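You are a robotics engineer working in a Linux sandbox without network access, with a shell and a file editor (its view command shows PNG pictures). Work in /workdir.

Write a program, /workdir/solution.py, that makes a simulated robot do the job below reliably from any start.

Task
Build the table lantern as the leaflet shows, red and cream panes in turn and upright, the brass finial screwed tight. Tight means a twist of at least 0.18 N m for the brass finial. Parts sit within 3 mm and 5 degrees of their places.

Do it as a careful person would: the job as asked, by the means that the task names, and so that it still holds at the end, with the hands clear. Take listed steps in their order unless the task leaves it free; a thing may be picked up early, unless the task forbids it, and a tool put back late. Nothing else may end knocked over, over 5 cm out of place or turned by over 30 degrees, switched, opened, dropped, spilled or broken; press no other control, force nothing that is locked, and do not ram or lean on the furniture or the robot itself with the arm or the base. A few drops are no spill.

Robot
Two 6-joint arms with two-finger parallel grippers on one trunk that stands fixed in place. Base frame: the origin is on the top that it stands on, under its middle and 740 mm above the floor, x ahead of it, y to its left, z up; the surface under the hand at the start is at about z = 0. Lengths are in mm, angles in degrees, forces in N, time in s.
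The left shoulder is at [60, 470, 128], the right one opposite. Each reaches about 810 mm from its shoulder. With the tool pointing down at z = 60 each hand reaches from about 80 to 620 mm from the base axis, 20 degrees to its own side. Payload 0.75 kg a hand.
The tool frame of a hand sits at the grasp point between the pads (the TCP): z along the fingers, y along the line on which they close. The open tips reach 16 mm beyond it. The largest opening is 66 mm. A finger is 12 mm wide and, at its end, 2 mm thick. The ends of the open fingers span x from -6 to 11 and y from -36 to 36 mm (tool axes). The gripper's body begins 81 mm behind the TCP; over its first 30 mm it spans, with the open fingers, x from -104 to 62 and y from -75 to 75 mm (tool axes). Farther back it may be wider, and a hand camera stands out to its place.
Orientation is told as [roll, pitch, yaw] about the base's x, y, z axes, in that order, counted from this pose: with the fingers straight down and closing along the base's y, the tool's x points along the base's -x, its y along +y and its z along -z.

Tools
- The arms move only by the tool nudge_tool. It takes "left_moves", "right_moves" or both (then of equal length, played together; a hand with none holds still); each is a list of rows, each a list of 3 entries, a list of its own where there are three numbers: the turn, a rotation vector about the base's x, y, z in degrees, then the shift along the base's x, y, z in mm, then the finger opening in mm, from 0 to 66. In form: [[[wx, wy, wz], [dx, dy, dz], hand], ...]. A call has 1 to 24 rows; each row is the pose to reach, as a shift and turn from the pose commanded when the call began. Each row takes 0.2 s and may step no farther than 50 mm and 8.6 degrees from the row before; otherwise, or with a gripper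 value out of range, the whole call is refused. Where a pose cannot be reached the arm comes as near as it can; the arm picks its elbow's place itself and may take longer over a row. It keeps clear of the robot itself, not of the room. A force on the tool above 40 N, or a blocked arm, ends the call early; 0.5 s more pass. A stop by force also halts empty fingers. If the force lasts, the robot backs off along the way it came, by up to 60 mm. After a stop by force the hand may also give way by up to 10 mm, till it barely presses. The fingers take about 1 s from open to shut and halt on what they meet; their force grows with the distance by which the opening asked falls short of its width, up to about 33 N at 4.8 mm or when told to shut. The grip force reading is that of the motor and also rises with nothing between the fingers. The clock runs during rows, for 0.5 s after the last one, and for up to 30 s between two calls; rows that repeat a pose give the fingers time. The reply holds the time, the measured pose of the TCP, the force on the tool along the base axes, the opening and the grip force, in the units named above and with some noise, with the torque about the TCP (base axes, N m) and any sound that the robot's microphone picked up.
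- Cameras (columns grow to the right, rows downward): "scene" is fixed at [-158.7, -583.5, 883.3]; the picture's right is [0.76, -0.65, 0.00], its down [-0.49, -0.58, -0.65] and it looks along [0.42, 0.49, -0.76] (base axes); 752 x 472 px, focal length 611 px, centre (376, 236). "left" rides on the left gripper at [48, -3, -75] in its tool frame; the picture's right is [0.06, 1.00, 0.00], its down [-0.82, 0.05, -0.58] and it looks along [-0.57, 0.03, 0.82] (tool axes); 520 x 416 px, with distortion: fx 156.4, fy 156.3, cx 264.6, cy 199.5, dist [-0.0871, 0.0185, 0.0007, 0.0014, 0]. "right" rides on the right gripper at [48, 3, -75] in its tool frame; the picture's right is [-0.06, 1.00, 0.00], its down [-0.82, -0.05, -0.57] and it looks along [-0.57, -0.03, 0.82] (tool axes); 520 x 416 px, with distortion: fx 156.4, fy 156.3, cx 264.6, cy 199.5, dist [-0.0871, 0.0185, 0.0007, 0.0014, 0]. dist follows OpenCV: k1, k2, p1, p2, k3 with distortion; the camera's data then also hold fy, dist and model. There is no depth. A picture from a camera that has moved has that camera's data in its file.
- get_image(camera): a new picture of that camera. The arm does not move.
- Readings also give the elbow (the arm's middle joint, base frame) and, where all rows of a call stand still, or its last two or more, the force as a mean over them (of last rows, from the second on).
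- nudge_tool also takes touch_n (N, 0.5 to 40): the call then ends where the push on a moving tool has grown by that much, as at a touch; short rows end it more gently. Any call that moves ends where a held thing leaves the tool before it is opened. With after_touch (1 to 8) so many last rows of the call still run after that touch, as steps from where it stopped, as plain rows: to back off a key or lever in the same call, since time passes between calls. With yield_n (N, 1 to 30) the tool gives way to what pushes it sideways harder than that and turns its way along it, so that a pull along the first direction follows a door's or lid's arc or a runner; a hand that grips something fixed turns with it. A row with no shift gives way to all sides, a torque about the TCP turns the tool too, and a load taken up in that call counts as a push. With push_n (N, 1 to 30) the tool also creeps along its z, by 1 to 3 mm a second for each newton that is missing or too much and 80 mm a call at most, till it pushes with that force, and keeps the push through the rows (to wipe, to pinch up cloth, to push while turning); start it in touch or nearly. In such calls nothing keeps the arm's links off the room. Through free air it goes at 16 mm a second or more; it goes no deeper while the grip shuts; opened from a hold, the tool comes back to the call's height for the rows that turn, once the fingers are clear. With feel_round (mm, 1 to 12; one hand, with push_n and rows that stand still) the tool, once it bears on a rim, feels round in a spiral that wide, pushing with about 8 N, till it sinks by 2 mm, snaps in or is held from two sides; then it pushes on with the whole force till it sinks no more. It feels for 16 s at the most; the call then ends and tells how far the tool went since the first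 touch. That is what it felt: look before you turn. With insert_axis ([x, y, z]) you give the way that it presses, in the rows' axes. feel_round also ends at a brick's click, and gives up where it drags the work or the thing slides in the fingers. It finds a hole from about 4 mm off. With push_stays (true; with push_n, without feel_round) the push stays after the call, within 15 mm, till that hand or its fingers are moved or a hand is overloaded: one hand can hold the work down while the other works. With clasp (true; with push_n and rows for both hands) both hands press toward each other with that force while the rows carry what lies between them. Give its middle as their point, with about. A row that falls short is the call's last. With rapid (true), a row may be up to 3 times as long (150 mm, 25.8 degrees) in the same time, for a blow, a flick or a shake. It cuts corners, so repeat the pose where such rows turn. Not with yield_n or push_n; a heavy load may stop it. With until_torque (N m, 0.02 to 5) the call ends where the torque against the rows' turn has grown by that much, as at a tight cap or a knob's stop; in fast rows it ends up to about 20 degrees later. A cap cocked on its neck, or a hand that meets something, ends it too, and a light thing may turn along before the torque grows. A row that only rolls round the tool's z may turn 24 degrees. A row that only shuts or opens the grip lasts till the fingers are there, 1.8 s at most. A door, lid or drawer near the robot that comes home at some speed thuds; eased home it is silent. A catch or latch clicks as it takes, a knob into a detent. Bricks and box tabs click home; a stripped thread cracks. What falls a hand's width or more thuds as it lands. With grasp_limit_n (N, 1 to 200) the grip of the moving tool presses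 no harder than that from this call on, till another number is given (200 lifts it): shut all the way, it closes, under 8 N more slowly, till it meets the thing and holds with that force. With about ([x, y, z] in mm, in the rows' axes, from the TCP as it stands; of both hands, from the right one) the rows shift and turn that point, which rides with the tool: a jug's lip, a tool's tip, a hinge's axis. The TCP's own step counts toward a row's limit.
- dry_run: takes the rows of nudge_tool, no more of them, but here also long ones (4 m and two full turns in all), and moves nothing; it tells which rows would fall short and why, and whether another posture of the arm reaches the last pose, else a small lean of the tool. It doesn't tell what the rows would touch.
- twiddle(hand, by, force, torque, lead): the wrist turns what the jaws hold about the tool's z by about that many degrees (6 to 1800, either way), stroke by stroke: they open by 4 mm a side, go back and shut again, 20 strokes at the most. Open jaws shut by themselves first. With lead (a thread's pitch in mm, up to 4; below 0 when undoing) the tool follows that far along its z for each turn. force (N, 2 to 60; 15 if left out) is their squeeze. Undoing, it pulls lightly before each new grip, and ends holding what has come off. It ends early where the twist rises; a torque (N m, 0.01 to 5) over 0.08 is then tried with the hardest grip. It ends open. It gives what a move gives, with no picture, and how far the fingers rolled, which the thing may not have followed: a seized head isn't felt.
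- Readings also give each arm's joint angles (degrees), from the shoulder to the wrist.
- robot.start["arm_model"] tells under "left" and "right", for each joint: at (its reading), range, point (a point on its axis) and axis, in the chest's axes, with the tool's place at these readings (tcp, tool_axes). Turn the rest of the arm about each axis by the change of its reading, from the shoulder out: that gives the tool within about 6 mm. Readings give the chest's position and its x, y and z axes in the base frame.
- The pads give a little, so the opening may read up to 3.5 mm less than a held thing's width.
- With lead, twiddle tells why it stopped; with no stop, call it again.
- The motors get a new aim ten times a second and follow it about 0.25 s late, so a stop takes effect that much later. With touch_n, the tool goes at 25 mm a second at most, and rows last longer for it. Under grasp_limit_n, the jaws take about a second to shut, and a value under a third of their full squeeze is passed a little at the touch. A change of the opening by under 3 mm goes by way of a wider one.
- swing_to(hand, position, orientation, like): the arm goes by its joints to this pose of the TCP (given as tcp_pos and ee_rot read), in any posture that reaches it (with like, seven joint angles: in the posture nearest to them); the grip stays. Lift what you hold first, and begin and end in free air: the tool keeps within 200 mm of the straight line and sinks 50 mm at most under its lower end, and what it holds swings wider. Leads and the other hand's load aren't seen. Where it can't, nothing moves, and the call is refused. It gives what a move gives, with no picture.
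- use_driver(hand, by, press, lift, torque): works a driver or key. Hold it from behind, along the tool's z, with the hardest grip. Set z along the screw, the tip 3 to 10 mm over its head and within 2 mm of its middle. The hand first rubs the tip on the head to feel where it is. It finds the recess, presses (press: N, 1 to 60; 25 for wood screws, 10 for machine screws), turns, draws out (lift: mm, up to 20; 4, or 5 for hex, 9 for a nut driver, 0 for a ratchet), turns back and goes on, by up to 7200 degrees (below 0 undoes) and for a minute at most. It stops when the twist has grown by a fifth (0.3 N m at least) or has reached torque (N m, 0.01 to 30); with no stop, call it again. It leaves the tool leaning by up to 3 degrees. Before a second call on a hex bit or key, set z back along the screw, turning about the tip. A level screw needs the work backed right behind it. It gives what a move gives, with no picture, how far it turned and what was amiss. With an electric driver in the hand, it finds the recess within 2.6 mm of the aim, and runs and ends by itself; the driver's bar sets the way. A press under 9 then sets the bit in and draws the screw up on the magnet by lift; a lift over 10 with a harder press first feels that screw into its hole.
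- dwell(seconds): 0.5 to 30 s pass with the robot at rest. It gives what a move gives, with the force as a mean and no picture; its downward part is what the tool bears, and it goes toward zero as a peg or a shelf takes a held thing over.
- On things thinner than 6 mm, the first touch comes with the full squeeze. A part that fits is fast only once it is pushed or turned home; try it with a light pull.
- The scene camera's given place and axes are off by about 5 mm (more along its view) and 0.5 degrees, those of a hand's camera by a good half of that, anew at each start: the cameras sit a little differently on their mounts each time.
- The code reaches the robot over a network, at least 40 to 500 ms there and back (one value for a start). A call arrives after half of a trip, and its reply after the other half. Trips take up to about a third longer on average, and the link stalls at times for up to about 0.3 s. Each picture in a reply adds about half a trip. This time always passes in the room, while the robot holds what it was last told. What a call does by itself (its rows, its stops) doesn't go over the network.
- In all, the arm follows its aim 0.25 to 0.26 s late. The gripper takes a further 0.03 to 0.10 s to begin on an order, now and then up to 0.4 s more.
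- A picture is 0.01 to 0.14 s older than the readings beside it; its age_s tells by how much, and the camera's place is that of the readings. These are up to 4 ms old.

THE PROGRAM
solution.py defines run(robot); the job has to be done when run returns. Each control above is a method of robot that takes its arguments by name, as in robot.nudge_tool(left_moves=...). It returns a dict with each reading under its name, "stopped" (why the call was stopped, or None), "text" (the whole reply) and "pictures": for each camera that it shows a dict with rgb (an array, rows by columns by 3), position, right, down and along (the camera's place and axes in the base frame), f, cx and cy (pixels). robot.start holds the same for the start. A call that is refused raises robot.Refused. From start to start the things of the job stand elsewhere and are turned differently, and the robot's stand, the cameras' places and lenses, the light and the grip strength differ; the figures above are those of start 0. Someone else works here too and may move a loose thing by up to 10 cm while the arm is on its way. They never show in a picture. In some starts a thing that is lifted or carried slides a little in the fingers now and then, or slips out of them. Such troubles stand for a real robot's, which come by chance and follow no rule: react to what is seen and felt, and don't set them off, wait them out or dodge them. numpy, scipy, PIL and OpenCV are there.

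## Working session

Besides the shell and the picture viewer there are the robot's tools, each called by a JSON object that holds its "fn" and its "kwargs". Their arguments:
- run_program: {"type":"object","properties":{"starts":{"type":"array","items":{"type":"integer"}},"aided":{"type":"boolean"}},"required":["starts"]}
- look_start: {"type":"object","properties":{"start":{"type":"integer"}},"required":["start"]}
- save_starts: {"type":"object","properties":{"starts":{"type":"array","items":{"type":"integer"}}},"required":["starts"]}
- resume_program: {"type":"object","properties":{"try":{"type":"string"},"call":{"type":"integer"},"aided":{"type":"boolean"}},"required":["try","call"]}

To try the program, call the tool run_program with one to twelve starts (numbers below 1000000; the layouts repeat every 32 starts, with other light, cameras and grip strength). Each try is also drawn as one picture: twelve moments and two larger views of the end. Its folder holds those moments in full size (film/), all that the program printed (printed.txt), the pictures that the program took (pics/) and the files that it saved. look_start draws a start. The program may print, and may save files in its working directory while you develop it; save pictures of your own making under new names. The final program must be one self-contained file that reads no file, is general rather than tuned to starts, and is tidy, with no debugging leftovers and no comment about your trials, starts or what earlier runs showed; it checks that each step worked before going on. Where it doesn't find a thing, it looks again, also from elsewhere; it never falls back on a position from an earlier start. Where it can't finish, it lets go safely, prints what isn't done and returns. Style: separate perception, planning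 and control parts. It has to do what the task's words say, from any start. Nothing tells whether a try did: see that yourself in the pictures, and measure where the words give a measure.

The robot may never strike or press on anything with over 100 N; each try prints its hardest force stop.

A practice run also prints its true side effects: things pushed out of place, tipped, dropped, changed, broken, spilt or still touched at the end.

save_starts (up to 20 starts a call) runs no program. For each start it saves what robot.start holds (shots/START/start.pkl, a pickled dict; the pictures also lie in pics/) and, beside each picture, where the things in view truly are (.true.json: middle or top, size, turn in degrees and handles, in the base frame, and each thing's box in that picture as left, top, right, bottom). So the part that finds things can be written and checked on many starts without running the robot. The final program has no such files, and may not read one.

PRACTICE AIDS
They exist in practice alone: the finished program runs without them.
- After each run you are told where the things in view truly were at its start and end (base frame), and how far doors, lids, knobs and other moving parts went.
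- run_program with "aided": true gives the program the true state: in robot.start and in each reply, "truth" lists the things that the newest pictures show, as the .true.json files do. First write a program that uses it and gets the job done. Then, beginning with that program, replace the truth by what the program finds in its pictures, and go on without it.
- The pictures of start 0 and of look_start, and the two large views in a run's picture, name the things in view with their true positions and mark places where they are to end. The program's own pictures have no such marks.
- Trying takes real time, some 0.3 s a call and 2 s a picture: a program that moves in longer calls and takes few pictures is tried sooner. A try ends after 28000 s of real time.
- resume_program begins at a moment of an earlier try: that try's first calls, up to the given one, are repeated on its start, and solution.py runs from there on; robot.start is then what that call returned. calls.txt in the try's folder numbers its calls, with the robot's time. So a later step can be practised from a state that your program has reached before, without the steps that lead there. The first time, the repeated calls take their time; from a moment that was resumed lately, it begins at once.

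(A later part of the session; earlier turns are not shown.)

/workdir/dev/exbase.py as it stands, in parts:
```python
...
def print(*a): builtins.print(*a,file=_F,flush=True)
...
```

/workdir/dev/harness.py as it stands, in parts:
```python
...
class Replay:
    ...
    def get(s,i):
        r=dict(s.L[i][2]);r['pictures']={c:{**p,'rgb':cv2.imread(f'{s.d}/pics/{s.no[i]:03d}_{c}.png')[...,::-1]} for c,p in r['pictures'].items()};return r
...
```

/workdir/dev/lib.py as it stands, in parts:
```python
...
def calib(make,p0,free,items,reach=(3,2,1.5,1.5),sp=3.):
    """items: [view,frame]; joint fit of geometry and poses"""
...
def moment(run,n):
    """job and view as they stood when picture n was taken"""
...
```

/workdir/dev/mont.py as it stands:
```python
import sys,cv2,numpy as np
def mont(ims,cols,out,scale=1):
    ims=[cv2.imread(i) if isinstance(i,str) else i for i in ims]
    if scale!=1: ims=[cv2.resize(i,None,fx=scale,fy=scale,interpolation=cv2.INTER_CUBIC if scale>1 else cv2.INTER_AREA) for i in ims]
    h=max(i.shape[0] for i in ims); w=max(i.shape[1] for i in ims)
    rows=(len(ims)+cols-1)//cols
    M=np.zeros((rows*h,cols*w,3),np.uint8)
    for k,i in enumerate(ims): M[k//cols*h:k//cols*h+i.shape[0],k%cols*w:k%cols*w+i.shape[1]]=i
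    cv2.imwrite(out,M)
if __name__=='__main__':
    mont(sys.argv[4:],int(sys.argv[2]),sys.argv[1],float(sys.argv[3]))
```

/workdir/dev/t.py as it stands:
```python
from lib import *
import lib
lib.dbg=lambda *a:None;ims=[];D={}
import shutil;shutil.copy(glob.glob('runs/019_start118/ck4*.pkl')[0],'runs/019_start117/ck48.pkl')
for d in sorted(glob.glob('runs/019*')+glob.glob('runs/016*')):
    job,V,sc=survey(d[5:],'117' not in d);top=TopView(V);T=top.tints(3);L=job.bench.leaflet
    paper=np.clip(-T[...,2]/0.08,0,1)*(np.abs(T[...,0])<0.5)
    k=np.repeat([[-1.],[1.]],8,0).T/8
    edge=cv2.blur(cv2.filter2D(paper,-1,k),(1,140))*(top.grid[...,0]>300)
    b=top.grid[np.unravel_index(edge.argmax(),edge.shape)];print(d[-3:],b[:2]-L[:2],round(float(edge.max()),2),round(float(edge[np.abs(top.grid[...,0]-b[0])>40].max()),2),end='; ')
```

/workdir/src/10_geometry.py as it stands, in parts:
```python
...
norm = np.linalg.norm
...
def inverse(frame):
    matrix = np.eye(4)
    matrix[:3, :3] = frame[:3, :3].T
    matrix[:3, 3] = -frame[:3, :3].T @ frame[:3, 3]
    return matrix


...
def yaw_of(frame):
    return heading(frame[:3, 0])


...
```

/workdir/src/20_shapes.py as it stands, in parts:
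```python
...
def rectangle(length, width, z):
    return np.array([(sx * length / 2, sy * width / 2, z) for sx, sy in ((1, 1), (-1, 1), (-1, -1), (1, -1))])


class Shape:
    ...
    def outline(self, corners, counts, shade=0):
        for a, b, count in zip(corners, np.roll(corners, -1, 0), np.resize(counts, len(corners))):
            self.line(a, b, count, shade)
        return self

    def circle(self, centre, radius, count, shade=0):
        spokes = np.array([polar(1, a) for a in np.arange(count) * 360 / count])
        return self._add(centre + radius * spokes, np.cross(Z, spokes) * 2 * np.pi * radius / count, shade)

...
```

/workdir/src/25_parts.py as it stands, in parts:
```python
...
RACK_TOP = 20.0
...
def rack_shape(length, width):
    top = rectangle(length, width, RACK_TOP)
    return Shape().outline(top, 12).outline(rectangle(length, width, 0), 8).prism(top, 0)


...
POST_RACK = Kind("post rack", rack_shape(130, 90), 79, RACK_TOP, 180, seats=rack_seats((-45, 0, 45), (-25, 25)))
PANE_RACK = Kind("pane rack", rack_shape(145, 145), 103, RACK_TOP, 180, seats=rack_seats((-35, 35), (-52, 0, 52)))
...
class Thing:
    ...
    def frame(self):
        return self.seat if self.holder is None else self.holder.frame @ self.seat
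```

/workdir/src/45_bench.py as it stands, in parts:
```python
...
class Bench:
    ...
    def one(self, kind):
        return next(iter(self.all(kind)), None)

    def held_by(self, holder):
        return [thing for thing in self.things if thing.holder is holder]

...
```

```bash
cd /workdir; awk -F'[# ]' '$2>=528 && $2<=560' runs/021_start134/out.txt | grep -vE "examine|  spot|settle" | cut -c1-190 | head -60; cat dev/lib.py dev/show.py
```

```text
#534 t1043 held pane [0.57] 22 [ 0.02 -0.   -0.01  0.   -0.01  0.  ]
#534 t1043 track base 0.52 417 [ 0.   -0.11 -0.02 -0.1   0.19 -0.6 ]
#534 t1043   own base 0.46 82 [-0.    0.01 -0.03  0.02 -0.09  0.01]
#534 t1043 TAP pane [0. 0.] [ 0.   -0.28 15.73] [-0.37  0.36  0.35 -0.87 -1.29  9.8 ]
#534 t1043   TRUE [264.0, 38.0, 72.0] [20.0, 124.0] tilt 0 yaw -61.0 mine [263.98  39.59  72.15] 119.33
#536 t1046 held pane [0.54] 17 [-0.    0.   -0.01  0.    0.    0.  ]
#536 t1046 track base 0.52 342 [ 0.13  0.06  0.06 -0.34  0.33  0.27]
#536 t1046   own base 0.39 67 [-0.    0.01  0.02  0.02 -0.12  0.04]
#536 t1046 SEATED pane [ 0.06 -0.09 -0.01  0.01 -0.88 -0.15]
#536 t1046   TRUE [264.0, 38.0, 62.0] [10.0, 114.0] tilt 0 yaw -61.0 mine [264.28  39.83  62.51] 119.04
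#540 t1051 track base 0.57 636 [-0.1   0.03  0.04 -0.07 -0.17 -0.16]
#540 t1051   own pane 0.58 49 [ 0.25 -0.37 -0.44 -0.16  0.35 -0.05]
#540 t1051 LEFT pane [ 0.45  0.03 -0.44 -0.38  0.03 -0.05]
#540 t1051   TRUE [265.0, 38.0, 62.0] [10.0, 114.0] tilt 0 yaw -61.0 mine [264.43  40.25  62.37] 118.66
#540 t1051 CHECKPOINT 4
#540 t1051 ADD pane [ 139.03 -214.72] [212.36  71.87] right 2.82 10.0
#542 t1058 went right [ 140.04 -212.04  141.  ] [ 0.41  0.02  0.02 -1.19  0.36  1.05]
#543 t1058 track pane rack 0.45 110 [-0.02 -0.63  0.58 -0.72 -0.78  0.72]
#543 t1058   own pane 0.51 69 [-0.71 -0.4   0.08 -0.31 -1.03 -0.08]
#544 t1061 STOPPED stopped in row 8 (right hand): the force on the tool passed its limit at 43 N (the readings are from after the stop); the commanded pose is now the measured one
#544 t1061 TROUBLE the right arm stopped short: stopped in row 8 (right hand): the force on the tool passed its limit at 43 N (the readings are from after the stop); the commanded pose is no
#546 t1064 CHECKPOINT 4
#546 t1064 ADD pane [ 139.56 -216.44] [212.36  71.87] right 2.82 10.0
#547 t1066 went right [ 138.13 -214.32  141.06] [ 0.2   0.01  0.06 -0.89  0.15  0.93]
#548 t1066 track pane rack 0.47 100 [-0.27  0.32 -0.32 -5.36  0.37  0.61]
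#548 t1066   own pane 0.6 69 [0.26 0.12 0.18 0.15 0.47 0.13]
#550 t1070 track pane rack 0.39 105 [ 0.07 -0.21 -0.05  0.63  0.32 -0.22]
#550 t1070   own pane 0.44 69 [-0.31  0.08 -0.22  0.05 -0.56  0.02]
#552 t1073 GRASP pane [-0.03  0.15 -0.01  0.65  0.38 -0.38] width 4.0
#554 t1076 held pane [0.63] 51 [ 0.07 -0.    0.01 -0.   -0.02 -0.  ]
#556 t1083 went right [215.51  53.84 241.68] [  5.62  -1.8   -0.16  -3.03 -10.47  -0.95]
#557 t1083 held pane [0.8] 51 [ 0.02 -0.    0.03 -0.   -0.01 -0.  ]
#557 t1083 track base 0.65 854 [ 0.07  0.16  0.   -0.27 -0.34 -0.41]
#557 t1083   own base 0.65 145 [ 0.01  0.    0.01 -0.   -0.02  0.03]
#559 t1087 held pane [0.73] 51 [-0.03  0.   -0.07 -0.   -0.02 -0.  ]
#559 t1087 track base 0.58 530 [-0.05 -0.01  0.   -0.16  0.24  0.35]
#559 t1087   own base 0.62 99 [-0.01 -0.   -0.04 -0.03  0.03 -0.06]
import os
os.environ['OPENBLAS_NUM_THREADS']='1'
import glob,pickle,sys,json,time
for _f in sorted(glob.glob('/workdir/src/*.py')): exec(compile(open(_f).read(),_f,'exec'))
sys.path.insert(0,'/workdir/dev')
from mont import mont
np.set_printoptions(precision=2,suppress=True,linewidth=200)
def draw(view,edges,support=None,scale=3,pad=25,full=False,gamma=0.75):
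    im=(255*(view.rgb/255)**gamma).astype('u1')[...,::-1]
    P=edges.pixels if hasattr(edges,'pixels') else edges
    if full or len(P)==0: lo=np.zeros(2,int);hi=np.array(im.shape[1::-1])
    else: lo=np.maximum(P.min(0)-pad,0).astype(int);hi=(P.max(0)+pad).astype(int)
    im=im[lo[1]:hi[1],lo[0]:hi[0]]
    if scale>20: scale=scale/max(im.shape[:2])
    im=cv2.resize(im,None,fx=scale,fy=scale,interpolation=cv2.INTER_CUBIC)
    for i,p in enumerate(P):
        c=(0,255,0) if support is None or support[i]>0.3 else (255,80,255)
        cv2.circle(im,tuple(np.rint(((p-lo+.5)*scale-.5)*16).astype(int)),16,c,-1,cv2.LINE_AA,4)
    return im
def read_pose(r,h):
    a=r[h+'_ee_rot'];return level(r[h+'_tcp_pos'],a[2])@pose(turn=(0,a[1],0))@pose(turn=(a[0],0,0))@FINGERS_DOWN
def expics(run):
    L=pickle.load(open(f'/workdir/runs/{run}/log.pkl','rb'));out=[]
    for n,a,r,c in L:
        if 'left_tcp_pos' in r: last=r
        if n=='get_image': out.append((a['camera'],r['pictures'][a['camera']],last))
    return out
def calib(make,p0,free,items,reach=(3,2,1.5,1.5),sp=3.):
    """items: [view,frame]; joint fit of geometry and poses"""
    p=dict(p0)
    for rc in reach:
        H=np.eye(len(free))/sp**2*0.1;g=np.zeros(len(free));sh=make(**p);alt=[make(**{**p,k:p[k]+.02}) for k in free]
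        for it in items:
            v,T=it[:2]
            f=Fit(v,lambda x:[(sh,T@pose(x[3:],x[:3]))],[10]*3+[20]*3,reaches=(rc,rc));it[1]=T=f.bodies[0][1]
            e=f.edges;gap,cl=e.search(rc);eye=inverse(T)[:3,3]
            if any(len(a.samples(eye))!=len(e.kept) for a in alt): continue
            A=np.column_stack([((v.project(carry(T,a.samples(eye)[e.kept,:3]))-e.pixels)*e.normals).sum(1)/.02 for a in alt])
            B=np.column_stack([e.moved([(sh,T@pose(x[3:],x[:3]))])/.02 for x in np.eye(6)*.02])
            w=np.sqrt(cl/(1+(gap/(rc/2))**2)**1.5);A=A*w[:,None];B=B*w[:,None];y=gap*w
            P=B@np.linalg.inv(B.T@B+np.eye(6)*1e-3)@B.T;A=A-P@A;H+=A.T@A;g+=A.T@y
        d=np.linalg.solve(H,g)
        for k,x in zip(free,d): p[k]+=x
    print({k:(round(float(p[k]),2),round(float(s),2)) for k,s in zip(free,np.sqrt(np.diag(np.linalg.inv(H))))})
    return p
exec(open('/workdir/dev/harness.py').read())
def shots(run,name=None):
    R=Replay(run);out=[]
    for n,i,h,P,clear,W,tool in pickle.load(open(R.d+'/shots.pkl','rb')):
        if name in(None,n):
            v=View(R.get(i)['pictures'][h]);v.pose=P;v.clear=clear;v.tool=tool;v.name=n;v.n=i;out.append((v,W))
    return out
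def crop(v,W,r,top,size=320,gamma=.7):
    P=v.project(carry(inverse(v.pose)@W,np.vstack([hexagon(r,top[0]),hexagon(r,top[1])])));c=(P.min(0)+P.max(0))/2;s=(P.max(0)-P.min(0)).max()+16
    k=size/s;return cv2.warpAffine((255*(v.rgb/255)**gamma).astype('u1')[...,::-1],np.array([[-k,0,size/2+k*c[0]],[0,-k,size/2+k*c[1]]]),(size,size),flags=cv2.INTER_CUBIC)
if os.path.exists('/workdir/v/a.png'): os.remove('/workdir/v/a.png')
def cr(R,n,x0,y0,x1,y1,h=520):
    p=next(iter(R.get(n)['pictures'].values()))['rgb'];im=(255*(p/255)**.7).astype('u1')[y0:y1,x0:x1,::-1];k=h/(y1-y0);return cv2.resize(im,None,fx=k,fy=k,interpolation=cv2.INTER_CUBIC)
def job_at(R,n=1e9):
    ks=sorted(int(f[2:-4]) for f in os.listdir(R.d) if f.startswith('ck'));k=max([k for k in ks if k<=n] or ks[:1]);return restore(f'{R.d}/ck{k}.pkl',None)[0]
def view_at(R,job,n):
    h,p=next(iter(R.get(n)['pictures'].items()));v=View(p);a=job.arms[h=='right']
    a._read(next(l[2] for l in R.L[n::-1] if 'left_width' in l[2]));return a._place(v)
def survey(run,cal=True):
    R=Replay(run);job=job_at(R,0);V=[]
    for a in job.arms:
        if not cal: a.calibration.errors[:]=0
    for n,h,q in pickle.load(open(R.d+'/survey.pkl','rb')):
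        a=job.arms[h=='right'];v=View(R.get(n)['pictures'][h]);a.calibration.mask_fingers(v,66);v.pose=a.calibration.camera(q);v.n=n;V.append(v)
    n=0
    return job,V,View(R.get(n)['pictures']['scene'])
KN={k.name:k for k in list(globals().values()) if isinstance(k,Kind)}
class Holder: pass
def noted(run):
    """(n, view, bench, held thing) for each look"""
    R=Replay(run);job=job_at(R,0)
    with open(R.d+'/views.pkl','rb') as f:
        while True:
            try: n,P,clear,T=pickle.load(f)
            except EOFError: return
            def view(n=n,P=P,clear=clear):
                v=View(next(iter(R.get(n)['pictures'].values())));v.pose=P;v.clear=np.unpackbits(clear).reshape(v.clear.shape)>0;return v
            b=Bench([a.chain.shoulder for a in job.arms]);held=None
            for k,F,h in T:
                t=Thing(KN[k],F);b.things.append(t)
                if h: held=t;t.holder=Holder();t.holder.frame=P@inverse(job.arms[h=='right'].calibration.mount);t.seat=inverse(t.holder.frame)@F
            yield n,view,b,held
def loads(f):
    with open(f,'rb') as h:
        while True:
            try: yield pickle.load(h)
            except EOFError: return
_RC={}
def moment(run,n):
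    """job and view as they stood when picture n was taken"""
    if run not in _RC: _RC.clear();_RC[run]=Replay(run),{v[0]:v for v in loads(f'/workdir/runs/{run}/views.pkl')}
    R,V=_RC[run];cks=sorted(int(f[2:-4]) for f in os.listdir(R.d) if f.startswith('ck'))
    job,_=restore(f'{R.d}/ck{max([c for c in cks if c<=n] or cks[:1])}.pkl',R);Logger.n=n
    _,p,clear,things=V[n];view=View(next(iter(R.get(n)['pictures'].values())));view.pose=p;view.clear=np.unpackbits(clear).reshape(view.clear.shape)>0
    last=next(R.L[i][2] for i in range(n,-1,-1) if 'left_tcp_pos' in R.L[i][2])
    for a in job.arms: a._read(last);a.cargo=None
    B=job.bench;base=B.one(BASE)
    for t,(name,f,hand) in zip(B.things,things):
        if t.kind in(BASE,POST_RACK,PANE_RACK): t.holder,t.seat=None,f
    for t,(name,f,hand) in zip(B.things,things):
        h=job.arms[hand=='right'] if hand else None if t is base else base if norm((f-base.frame)[:2,3])<80 and f[2,3]>5 else t.holder if t.kind in SLIM else None
        t.holder,t.seat=h,(inverse(h.frame)@f if h else f)
        if hand: h.cargo=t
    return job,view,R.L[n][2].get('truth')
"""show.py run n1 n2r n3f n4h: pictures with the fits made on them (r raw, f full, h first fit only)"""
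from lib import *
run=sys.argv[1];R=Replay(run);F=[]
with open(R.d+'/fits.pkl','rb') as f:
    while True:
        try: F.append(pickle.load(f))
        except EOFError: break
ims=[];ns=[a for a in sys.argv[2:] if a[0]!='-'];size=int(next((a[2:] for a in sys.argv if a[:2]=='-s'),620))
for a in ns:
    n=int(a.rstrip('rfh'));p=next(iter(R.get(n)['pictures'].values()));v=View(p);fs=[f for f in F if f[0]==n][:1 if 'h' in a else None]
    P=np.vstack([f[1] for f in fs]+[np.zeros((0,2))]);S=np.concatenate([f[2] for f in fs]+[[]])
    if 'r' in a and len(P): P=np.array([P.min(0),P.max(0)]);S=[0,0]
    im=draw(v,P,S,size,full='f' in a).copy();cv2.putText(im,a,(5,18),0,.6,(0,255,255),2);ims.append(im)
mont(ims,min(len(ims),1900//max(i.shape[1] for i in ims)),'/workdir/v/a.png')
```

```bash
cd /workdir/dev; cat > /tmp/a.py <<'E'
from lib import *
for run,ns in(('021_start133',(82,84,85,86,87)),('021_start134',(542,544,545,547,549))):
    R=Replay(run)
    for n in ns:
        name,k,r=R.L[n]
        print(n,name,r.get('time_s'),r.get('right_tcp_pos'),r.get('right_ee_rot'),r.get('right_ft_force'),r.get('right_ft_torque'),r.get('right_joint angles'),r.get('right_width'))
        if r['stopped']:
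            print(np.array([[*a,*b] for a,b,c in k['right_moves']]));print(r['text'][:300])
E
PYTHONPATH=. python /tmp/a.py; python show.py 021_start134 543f 548f 550f -s620
```

```text
Traceback (most recent call last):
  File "/tmp/a.py", line 1, in <module>
    from lib import *
  File "/workdir/dev/lib.py", line 4, in <module>
    for _f in sorted(glob.glob('/workdir/src/*.py')): exec(compile(open(_f).read(),_f,'exec'))
                                                      ~~~~^^^^^^^^^^^^^^^^^^^^^^^^^^^^^^^^^^^^
  File "/workdir/src/00_head.py", line 10, in <module>
    import cv2
ModuleNotFoundError: No module named 'cv2'
```

View /workdir/v/a.png

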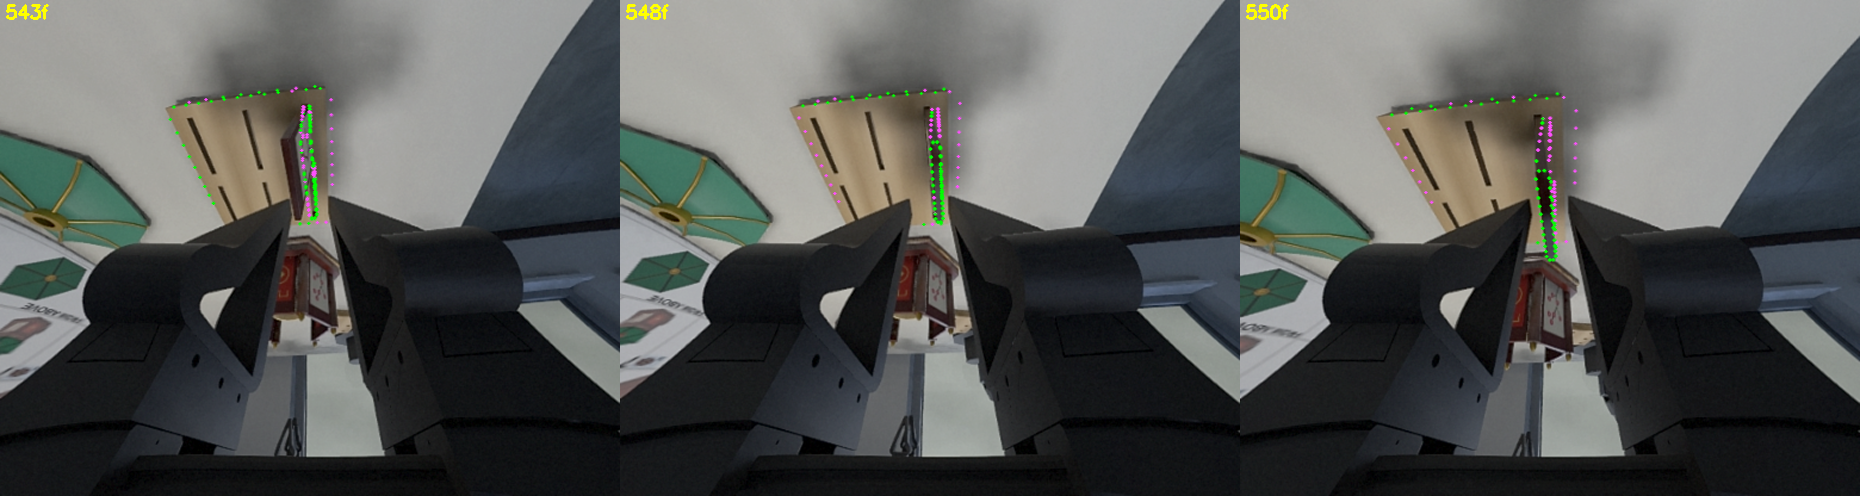

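```bash
cd /workdir/dev; cp /tmp/a.py t.py; python t.py; cd ..; grep -E "track pane rack|own pane|ADD pane|GRASP pane" runs/021_start134/out.txt | cut -c1-120
```

```text
82 nudge_tool 198.6 [300.1, 24.4, 62.4] [2.0, -0.8, 89.0] [2.9, 8.2, -11.0] [0.08, 0.01, -0.01] [63.3, 44.4, 0.0, 53.0, 2.1, 82.8, -26.0] 43.9
84 nudge_tool 200.5 [287.2, 15.4, 41.5] [2.5, 1.3, 85.8] [-8.6, -14.1, -3.5] [0.11, -0.39, -0.16] [64.2, 43.6, 0.0, 58.5, 1.9, 80.0, -21.9] 43.9
[[  0.44   0.54  -4.96 -22.12  -8.36   0.2 ]
 [  0.5    1.07  -9.83 -42.25 -17.39  -2.34]
 [  0.55   1.63 -14.68 -62.41 -26.46  -4.74]
 [  0.58   1.94 -17.34 -73.51 -31.47  -6.01]
 [  0.59   2.11 -18.79 -79.57 -34.21  -6.68]
 [  0.6    2.2  -19.52 -82.6  -35.59  -7.01]
 [ -0.2    2.34 -19.54 -82.72 -35.95 -15.18]
 [ -0.2    2.34 -19.54 -82.72 -35.95 -15.18]
 [ -0.2    2.34 -19.54 -82.72 -35.95 -15.18]
 [ -0.53   2.41 -19.5  -81.3  -35.35 -17.59]]
time_s: 200.5
left_tcp_pos: [295.4, 445.4, 239.1]
left_ee_rot: [-1.8, 1.3, -0.4]
left_ft_force: [1.2, 0.1, 0.6]
left_ft_torque: [-0.02, -0.01, -0.01]
left_width: 65.9
left_grasp_force: 0.0
left_joint angles: [4.3, -22.4, 0.0, 110.4, 1.9, 93.2, 4.0]
left_elbow: [1.0, 474.1, 428.0]
right_tcp_pos: [287
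85 nudge_tool 202.9 [287.9, 13.2, 61.5] [3.2, 2.8, 86.0] [-3.9, -6.5, -10.8] [0.19, -0.04, -0.02] [64.0, 43.8, 0.0, 54.4, 1.9, 85.6, -22.1] 43.9
86 swing_to 203.9 [285.9, 9.0, 55.2] [3.9, 4.6, 86.1] [-3.6, -10.3, -8.1] [0.21, -0.04, 0.0] [64.0, 44.6, 0.0, 54.3, 1.9, 86.9, -22.1] 43.9
87 nudge_tool 207.1 [300.1, 24.1, 55.4] [1.6, -0.8, 89.1] [1.3, 2.5, -10.3] [0.01, 0.07, 0.02] [63.4, 44.5, 0.0, 54.2, 1.8, 81.3, -26.0] 43.9
542 nudge_tool 1057.8 [138.5, -218.1, 141.3] [1.8, -8.9, 84.0] [-0.4, 0.2, -0.9] [0.13, -0.08, 0.0] [69.8, -20.7, 0.0, 128.4, 4.3, 64.2, -16.0] 19.8
544 nudge_tool 1060.6 [143.0, -214.4, 126.7] [-0.9, -11.7, 84.9] [-0.5, -1.2, 3.9] [0.06, -0.16, -0.03] [70.5, -20.9, 0.0, 131.8, 2.4, 57.6, -15.4] 19.8
[[  0.75  -1.07   0.32  -2.13  -2.4   -1.55]
 [  0.71  -1.47   0.5   -2.26  -3.12  -3.44]
 [  0.7   -1.67   0.6   -2.33  -3.49  -4.38]
 [ -0.52  -1.22   0.66  -2.31  -3.26 -19.98]
 [ -0.51  -1.21   0.7   -2.38  -3.26 -29.64]
 [ -0.51  -1.21   0.72  -2.42  -3.25 -34.95]
 [ -0.51  -1.21   0.74  -2.44  -3.25 -37.85]
 [ -0.51  -1.21   0.74  -2.45  -3.25 -39.29]
 [ -0.51  -1.21   0.74  -2.45  -3.25 -39.29]
 [ -0.51  -1.21   0.74  -2.45  -3.25 -39.29]
 [  0.23  -1.42   0.49  -1.42  -1.95 -34.3 ]]
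time_s: 1060.6
left_tcp_pos: [308.6, 442.2, 242.6]
left_ee_rot: [-0.4, -2.2, 3.6]
left_ft_force: [-0.3, 0.1, 0.6]
left_ft_torque: [0.02, 0.0, -0.01]
left_width: 65.6
left_grasp_force: 0.0
left_joint angles: [6.4, -22.1, 0.0, 109.4, 0.0, 90.4, 9.9]
left_elbow: [3.1, 475.9, 428.1]
right_tcp_pos: [143.
545 nudge_tool 1062.9 [143.5, -215.6, 159.2] [-0.9, -11.0, 85.0] [1.8, 2.8, 1.0] [-0.14, 0.1, -0.02] [70.4, -22.8, 0.0, 126.7, 2.1, 65.2, -15.3] 19.8
547 nudge_tool 1066.5 [137.0, -220.7, 141.1] [0.4, -9.1, 84.9] [-1.1, 0.3, -0.8] [0.12, -0.08, -0.01] [70.9, -21.7, 0.0, 129.2, 2.9, 63.8, -15.2] 19.8
549 nudge_tool 1069.8 [132.4, -219.0, 108.3] [0.8, -8.8, 84.8] [-1.8, -0.5, -0.9] [0.08, -0.04, -0.02] [71.7, -18.8, 0.0, 133.6, 3.3, 57.0, -14.7] 19.8
#374 t741 ADD pane [ 244.59 -224.4 ] [263.01 -19.79] right 1.35 0.0
#379 t755 track pane rack 0.56 278 [ 0.03  0.06 -0.15 -0.45  1.02 -0.33]
#379 t755   own pane 0.61 69 [-0.02 -0.2   0.77 -0.12  0.01  0.07]
#381 t759 track pane rack 0.5 236 [-0.04  0.08 -0.2   0.31  0.05  0.4 ]
#381 t759   own pane 0.58 69 [ 0.07 -0.02 -0.03  0.07  0.1   0.09]
#382 t760 GRASP pane [-0.24  0.15  0.46  0.24 -0.31 -0.27] width 4.0
#402 t793   own pane 0.65 57 [ 0.23 -0.04  0.13 -0.04  0.28 -0.03]
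#402 t793 ADD pane [ 192.42 -219.14] [158.6  -18.13] right 1.39 0.0
#404 t798 track pane rack 0.51 221 [-0.01 -0.4   0.41  0.4  -0.12 -0.43]
#404 t798   own pane 0.66 69 [-0.49  0.03  0.25 -0.09 -0.65  0.03]
#406 t802 track pane rack 0.47 199 [ 0.04  0.32 -0.02 -0.34 -0.11  0.49]
#406 t802   own pane 0.62 69 [ 0.25 -0.42 -0.03 -0.05  0.41  0.07]
#408 t805 GRASP pane [-0.3  -0.43  0.53 -0.02 -0.42 -0.82] width 4.0
#425 t832   own pane 0.68 54 [ 0.07  0.04 -0.04  0.03  0.24 -0.02]
#425 t832 ADD pane [ 250.11 -153.74] [159.2   42.34] right 1.42 0.0
#427 t837 track pane rack 0.58 249 [ 0.07 -0.17  0.09 -0.37 -0.14 -0.07]
#427 t837   own pane 0.68 69 [ 0.   -0.08 -0.8  -0.04  0.19  0.06]
#429 t841 track pane rack 0.6 183 [-0.09  0.06  0.17  0.11 -0.1   0.41]
#429 t841   own pane 0.6 69 [ 0.03  0.12  0.33 -0.06  0.01 -0.08]
#430 t843 GRASP pane [-0.08  0.25 -0.48  0.08  0.36  1.31] width 4.0
#453 t883   own pane 0.56 56 [ 0.16  0.15 -0.08  0.04  0.08 -0.05]
#453 t883 ADD pane [ 197.85 -149.83] [210.24 -49.75] right 1.53 0.0
#455 t888 track pane rack 0.5 207 [-0.04 -0.2   0.75  1.01  0.26 -0.22]
#455 t888   own pane 0.64 69 [-0.25 -0.06 -0.35  0.01 -0.33  0.03]
#457 t892 track pane rack 0.48 159 [-0.02  0.64 -1.57 -2.4  -1.32 -0.46]
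#457 t892   own pane 0.57 69 [0.08 0.5  0.29 0.21 0.08 0.02]
#459 t895 GRASP pane [-0.01 -0.07  0.09  0.11  0.19  0.36] width 4.0
#479 t928   own pane 0.58 58 [-0.42 -0.06 -1.46 -0.05  0.25 -0.02]
#479 t928 ADD pane [ 145.21 -146.29] [265.01  40.66] right 1.83 10.0
#482 t935 track pane rack 0.47 135 [ 0.09 -0.07  0.65  0.33  1.33 -0.21]
#482 t935   own pane 0.62 69 [-0.26 -0.04 -0.08 -0.02 -0.44  0.07]
#484 t938 track pane rack 0.51 128 [ 0.08  0.12 -0.45 -0.37  0.17 -0.53]
#484 t938   own pane 0.63 69 [ 0.07 -0.05  0.22 -0.05  0.01  0.02]
#485 t940 GRASP pane [-0.1   0.08  0.19  0.32 -0.07  0.92] width 4.0
#540 t1051   own pane 0.58 49 [ 0.25 -0.37 -0.44 -0.16  0.35 -0.05]
#540 t1051 ADD pane [ 139.03 -214.72] [212.36  71.87] right 2.82 10.0
#543 t1058 track pane rack 0.45 110 [-0.02 -0.63  0.58 -0.72 -0.78  0.72]
#543 t1058   own pane 0.51 69 [-0.71 -0.4   0.08 -0.31 -1.03 -0.08]
#546 t1064 ADD pane [ 139.56 -216.44] [212.36  71.87] right 2.82 10.0
#548 t1066 track pane rack 0.47 100 [-0.27  0.32 -0.32 -5.36  0.37  0.61]
#548 t1066   own pane 0.6 69 [0.26 0.12 0.18 0.15 0.47 0.13]
#550 t1070 track pane rack 0.39 105 [ 0.07 -0.21 -0.05  0.63  0.32 -0.22]
#550 t1070   own pane 0.44 69 [-0.31  0.08 -0.22  0.05 -0.56  0.02]
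#552 t1073 GRASP pane [-0.03  0.15 -0.01  0.65  0.38 -0.38] width 4.0
#575 t1114   own pane 0.3 49 [ 0.66 -0.1  -0.3  -0.07 -0.76 -0.01]
#577 t1120   own pane 0.41 58 [ 0.66  0.1   0.09 -0.45 -0.17 -0.07]
```

```bash
cd /workdir/dev; cat > t.py <<'E'
from lib import *
R=Replay('021_start134');last=None
for n,(name,k,r) in enumerate(R.L):
    if n<370 or n>556: continue
    s=[(t['name'][:9],t['centre'],t.get('yaw'),t.get('tilt')) for t in r.get('truth') or [] if 'pane rack' in t['name'] or ('pane' in t['name'] and norm(np.array(t['centre'][:2])-(138,-217))<25)]
    if s and s!=last: print(n,s);last=s
for n in (482,484,543,548,550):
    job,v,T=moment('021_start134',n);rk=job.bench.one(PANE_RACK);print(n,rk.frame[:3,3],yaw_of(rk.frame),[(t.frame[:3,3]) for t in job.bench.held_by(rk)],job.arms[1].joints)
print(job.arms[1].calibration.errors)
E
python t.py; python show.py 021_start134 379 457 482 484 543h 543r -s460
```

```text
370 [('cream pan', [141.0, -218.0, 58.0], -95.0, 5)]
544 [('cream pan', [144.0, -214.0, 59.0], -95.0, 8)]
545 [('cream pan', [134.0, -216.0, 58.0], -95.0, 5)]
552 [('cream pan', [134.0, -216.0, 58.0], -95.0, 2)]
553 [('cream pan', [134.0, -216.0, 88.0], -95.0, 1)]
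482 [ 193.84 -185.8    -0.22] 84.8779545160979 [array([ 138.96, -216.01,    6.18]), array([ 145.21, -146.29,    6.07])] [-72.96  -7.6  115.96  -3.55  63.64  12.42]
484 [ 194.17 -184.47   -0.42] 85.52648144289368 [array([ 139.63, -215.31,    5.86]), array([ 145.53, -145.58,    5.93])] [-72.99  -5.17 120.3   -3.52  56.73  13.03]
543 [ 193.79 -184.3    -0.96] 85.07699167667408 [array([ 139.03, -214.72,    5.4 ])] [-69.74 -20.75 128.47  -4.37  64.15  16.03]
548 [ 193.08 -185.08   -0.24] 85.65830384733235 [array([ 139.56, -216.44,    5.45])] [-70.88 -21.67 129.27  -2.88  63.7   15.13]
550 [ 187.71 -184.71    0.37] 85.34270052584846 [array([ 133.6 , -215.56,    6.62])] [-71.83 -18.82 133.6   -3.28  56.86  14.62]
[-0.98  0.1  -0.18  1.09 -1.6  -0.44 -0.1  -0.23  0.   -0.11  0.8   0.47]
```

View /workdir/v/a.png

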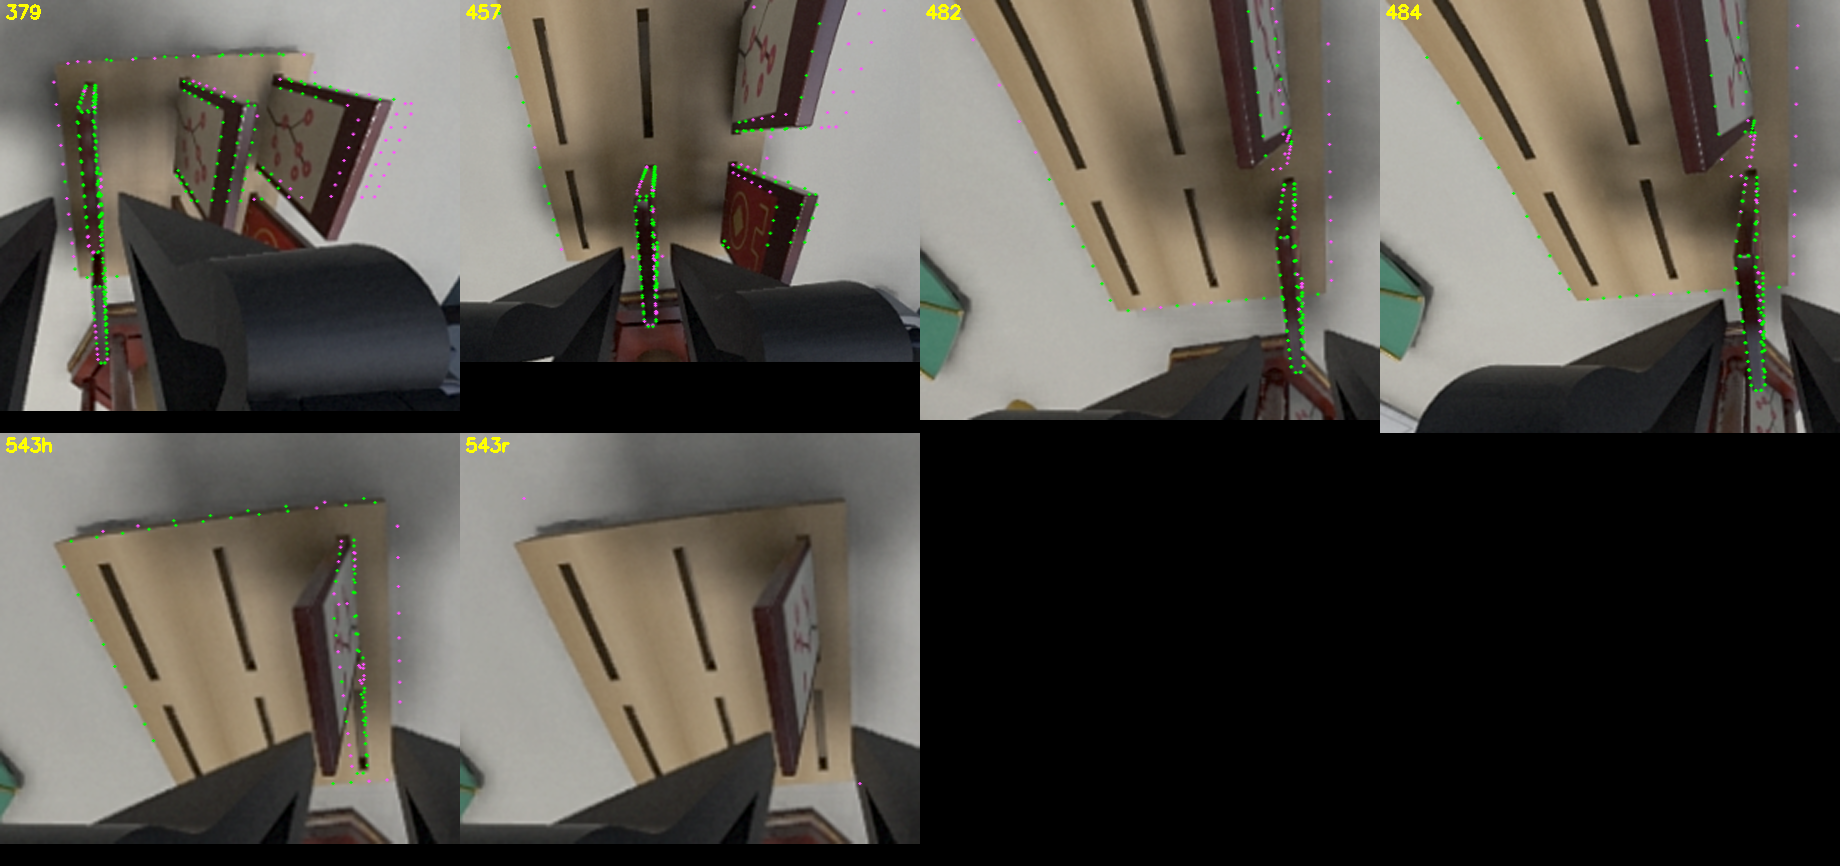

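```bash
cd /workdir; f(){ awk -F'[# ]' -v a=$2 -v b=$3 '$2>=a && $2<=b' runs/021_start$1/out.txt | grep -vE "examine|  spot|settle" | cut -c1-170; echo; }; f 134 132 146; f 135 519 527; f 135 578 588; cd dev; cat > t.py <<'E'
from lib import *
for run,nm,a,b in(('021_start134','shade',139,162),('021_start135','crown',523,530),('021_start135','roof',582,592)):
  R=Replay(run);last=None
  for n in range(a,b):
    r=R.L[n][2];s=[(t['centre'],t.get('yaw'),t.get('tilt')) for t in r.get('truth') or [] if nm in t['name']]
    if s and s!=last: print(n,R.L[n][0],s,r.get('right_tcp_pos'),r.get('left_tcp_pos'));last=s
E
python t.py
```

```text
#132 t287 track base 0.79 387 [ 0.05  0.01 -0.03  0.61  0.09 -0.38]
#132 t287   own candle 0.76 79 [ 0.35  0.13 -0.    0.02  0.22  0.1 ]
#132 t287 LEFT candle [-0.3  -0.22 -0.    0.04 -0.22  0.1 ]
#132 t287   TRUE [211.0, 9.0, 52.0] [24.0, 80.0] tilt 0 yaw 47.0 mine [211.53  10.92  52.26] -105.97
#132 t287 CHECKPOINT 2
#132 t287 ADD shade [  42.76 -243.59] [211.48  11.07] right 0.87 0.0
#134 t294 went right [  42.76 -239.59   97.  ] [ 0.08 -0.06  0.   -0.36  0.21  1.15]
#135 t294 track shade 0.63 95 [-0.01  0.04  0.    0.71 -0.09 -0.04]
#137 t297 track shade 0.63 89 [-0.01 -0.03  0.   -0.   -0.11  0.23]
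#140 t303 GRASP shade [-0.09  0.18  0.15  0.35 -0.23  0.9 ] width 49.9
#142 t306 held shade [0.51 0.54 0.54 0.52 0.42] 73 [ 0.01 -0.03 -0.    0.05 -0.05 -0.07]
#143 t310 STOPPED stopped in row 13 (right hand): the held thing left the tool; the commanded pose is now the measured one
#143 t310 TROUBLE the right arm stopped short: stopped in row 13 (right hand): the held thing left the tool; the commanded pose is now the measured one

#519 t920 track crown frame 0.71 164 [ 0.03 -0.02  0.11  0.57  0.42  0.93]
#521 t923 track crown frame 0.72 145 [ 0.03 -0.03  0.03 -0.07  0.13 -0.07]
#522 t924 GRASP crown frame [-0.06 -0.03  0.14  0.09  0.21  0.23] width 15.3
#524 t927 held crown frame [0.7  0.7  0.7  0.69 0.43] 104 [ 0.01 -0.08  0.09 -0.01 -0.02  0.06]
#525 t930 STOPPED stopped in row 8 (left hand): the held thing left the tool; the commanded pose is now the measured one
#525 t930 TROUBLE the left arm stopped short: stopped in row 8 (left hand): the held thing left the tool; the commanded pose is now the measured one

#579 t1020 track roof 0.6 153 [-0.03  0.07 -0.07 -0.05 -0.04 -0.03]
#582 t1025 GRASP roof [-0.2  -0.32  0.23  0.05  0.51 -0.18] width 29.4
#584 t1028 held roof [0.55 0.58 0.58 0.51 0.51] 131 [-0.   -0.06 -0.16  0.17 -0.03  0.05]
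#586 t1032 STOPPED stopped in row 2 (right hand): the held thing left the tool; the commanded pose is now the measured one
#586 t1032 TROUBLE the right arm stopped short: stopped in row 2 (right hand): the held thing left the tool; the commanded pose is now the measured one

139 nudge_tool [([41.0, -245.0, 33.0], 98.0, 0)] [45.2, -246.1, 62.3] [307.0, 442.6, 242.4]
140 nudge_tool [([41.0, -244.0, 33.0], 98.0, 0)] [45.2, -245.9, 62.4] [307.0, 442.6, 242.4]
141 nudge_tool [([41.0, -244.0, 64.0], 98.0, 0)] [44.8, -245.9, 92.8] [307.0, 442.6, 242.4]
142 get_image [([40.0, -244.0, 64.0], 98.0, 0)] None None
143 nudge_tool [([66.0, -176.0, 33.0], 115.0, 0)] [135.6, -109.4, 183.0] [307.0, 442.6, 242.4]
523 nudge_tool [([406.0, 289.0, 59.0], -125.0, 0)] [303.6, -441.5, 241.7] [409.3, 287.6, 69.2]
524 get_image [([405.0, 289.0, 59.0], -125.0, 0)] None None
525 nudge_tool [([406.0, 292.0, 29.0], -123.0, 0)] [303.6, -441.5, 241.7] [405.6, 285.3, 183.1]
582 nudge_tool [([430.0, -156.0, 21.0], -87.0, 0)] [431.1, -152.0, 52.4] [302.0, 449.1, 241.3]
583 nudge_tool [([431.0, -156.0, 52.0], -87.0, 0)] [431.9, -151.5, 83.2] [302.0, 449.1, 241.3]
585 nudge_tool [([323.0, -73.0, 216.0], -75.0, 0)] [321.1, -66.5, 252.6] [302.1, 449.1, 241.3]
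586 nudge_tool [([336.0, -85.0, 33.0], -116.0, 9)] [320.4, -64.6, 252.9] [302.1, 449.1, 241.3]
```

```bash
cd /workdir; for f in runs/0[12]*/out.txt; do awk -v f=${f:5:12} '/ (ADD|SHIFT) /{k=$3" "$4} /STOPPED.*left the tool/{print f,$1,$2,k} /has left the fingers/{print f,$1,$2,k,"(felt)"}' $f; done; for k in base candle shade post pane crown roof finial; do echo -n "$k $(cat runs/0[12]*/out.txt | grep -c "GRASP $k"); "; done; echo; grep -h "sound\|heard\|thud" runs/021*/out.txt | head -3; cd dev; cat > t.py <<'E'
from lib import *
R=Replay('021_start135');print(R.L[586][2]['text'][-700:]); print([k for k in R.L[586][2]])
E
python t.py
```

```text
015_start27/ #57 t143 SHIFT base
021_start133 #57 t141 SHIFT base
021_start133 #104 t233 SHIFT base
021_start134 #143 t310 ADD shade
021_start135 #525 t930 ADD crown
021_start135 #586 t1032 ADD roof
base 45; candle 48; shade 51; post 251; pane 225; crown 38; roof 38; finial 47; 
que: [0.02, -0.01, 0.0]
left_width: 36.3
left_grasp_force: 0.1
left_joint angles: [6.0, -22.0, 0.0, 109.6, -1.2, 92.3, 5.7]
left_elbow: [3.0, 476.0, 427.9]
right_tcp_pos: [320.4, -64.6, 252.9]
right_ee_rot: [1.1, -11.2, 49.1]
right_ft_force: [2.2, 5.4, 4.4]
right_ft_torque: [-0.21, 0.12, -0.01]
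right_width: 0.0
right_grasp_force: 18.0
right_joint angles: [57.5, 17.6, 0.0, 62.2, -0.5, 89.0, 8.2]
right_elbow: [139.1, -345.0, 395.9]
right joints allow a turn about the tool's z of: [160.0, -180.0]
chest position: [0.0, 0.2, 128.1]
chest axes: [[1.0, 0.0, 0.0], [0.0, 1.0, 0.0], [0.0, 0.0, 1.0]]
stopped in row 2 (right hand): the held thing left the tool; the commanded pose is now the measured one
['stopped', 'text', 'time_s', 'left_tcp_pos', 'left_ee_rot', 'left_ft_force', 'left_ft_torque', 'left_width', 'left_grasp_force', 'left_joint angles', 'left_elbow', 'right_tcp_pos', 'right_ee_rot', 'right_ft_force', 'right_ft_torque', 'right_width', 'right_grasp_force', 'right_joint angles', 'right_elbow', "right joints allow a turn about the tool's z of", 'chest position', 'chest axes', 'stopped in row 2 (right hand)', 'truth', 'pictures']
```

```bash
cd /workdir/dev; cat > t.py <<'E'
from lib import *
import re
def items(kind,runs):
    out=[]
    for run in runs:
        ns=[int(l.split()[0][1:]) for l in open(f'/workdir/runs/{run}/out.txt') if 'track '+kind.name in l]
        for n in ns[6::2]:
            job,v,T=moment(run,n);out.append([v,inverse(v.pose)@job.bench.one(kind).frame])
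    return out
def pane_rack(L,W,l,w,a,b):
    s=rack_shape(L,W)
    for x in(-a,a):
        for y in(-b,0,b): s.outline(rectangle(l,w,RACK_TOP)+(x,y,0),[8,1],1)
    return s
def post_rack(L,W,r,a,b):
    s=rack_shape(L,W)
    for x in(-a,0,a):
        for y in(-b,b): s.circle(np.array((x,y,RACK_TOP)),r,10,1)
    return s
for runs in(['021_start123','021_start129','021_start130'],['021_start134','021_start135','021_start136']):
    calib(pane_rack,dict(L=145,W=141,l=54,w=5.4,a=35,b=52),['L','W','l','w','a'],items(PANE_RACK,runs),reach=(4,3,2,1.5))
    calib(post_rack,dict(L=130,W=90,r=4.8,a=45,b=25),['L','W','r','b'],items(POST_RACK,runs),reach=(4,3,2,1.5))
E
python t.py
```

```text
{'L': (144.57, 0.64), 'W': (140.07, 0.32), 'l': (55.05, 0.41), 'w': (5.56, 0.11), 'a': (34.92, 0.21)}
{'L': (129.91, 0.52), 'W': (90.19, 0.42), 'r': (5.25, 0.08), 'b': (25.02, 0.15)}
{'L': (144.29, 0.47), 'W': (139.99, 0.31), 'l': (54.91, 0.3), 'w': (5.42, 0.1), 'a': (34.87, 0.16)}
{'L': (129.76, 0.45), 'W': (90.15, 0.42), 'r': (5.33, 0.08), 'b': (24.99, 0.15)}
```

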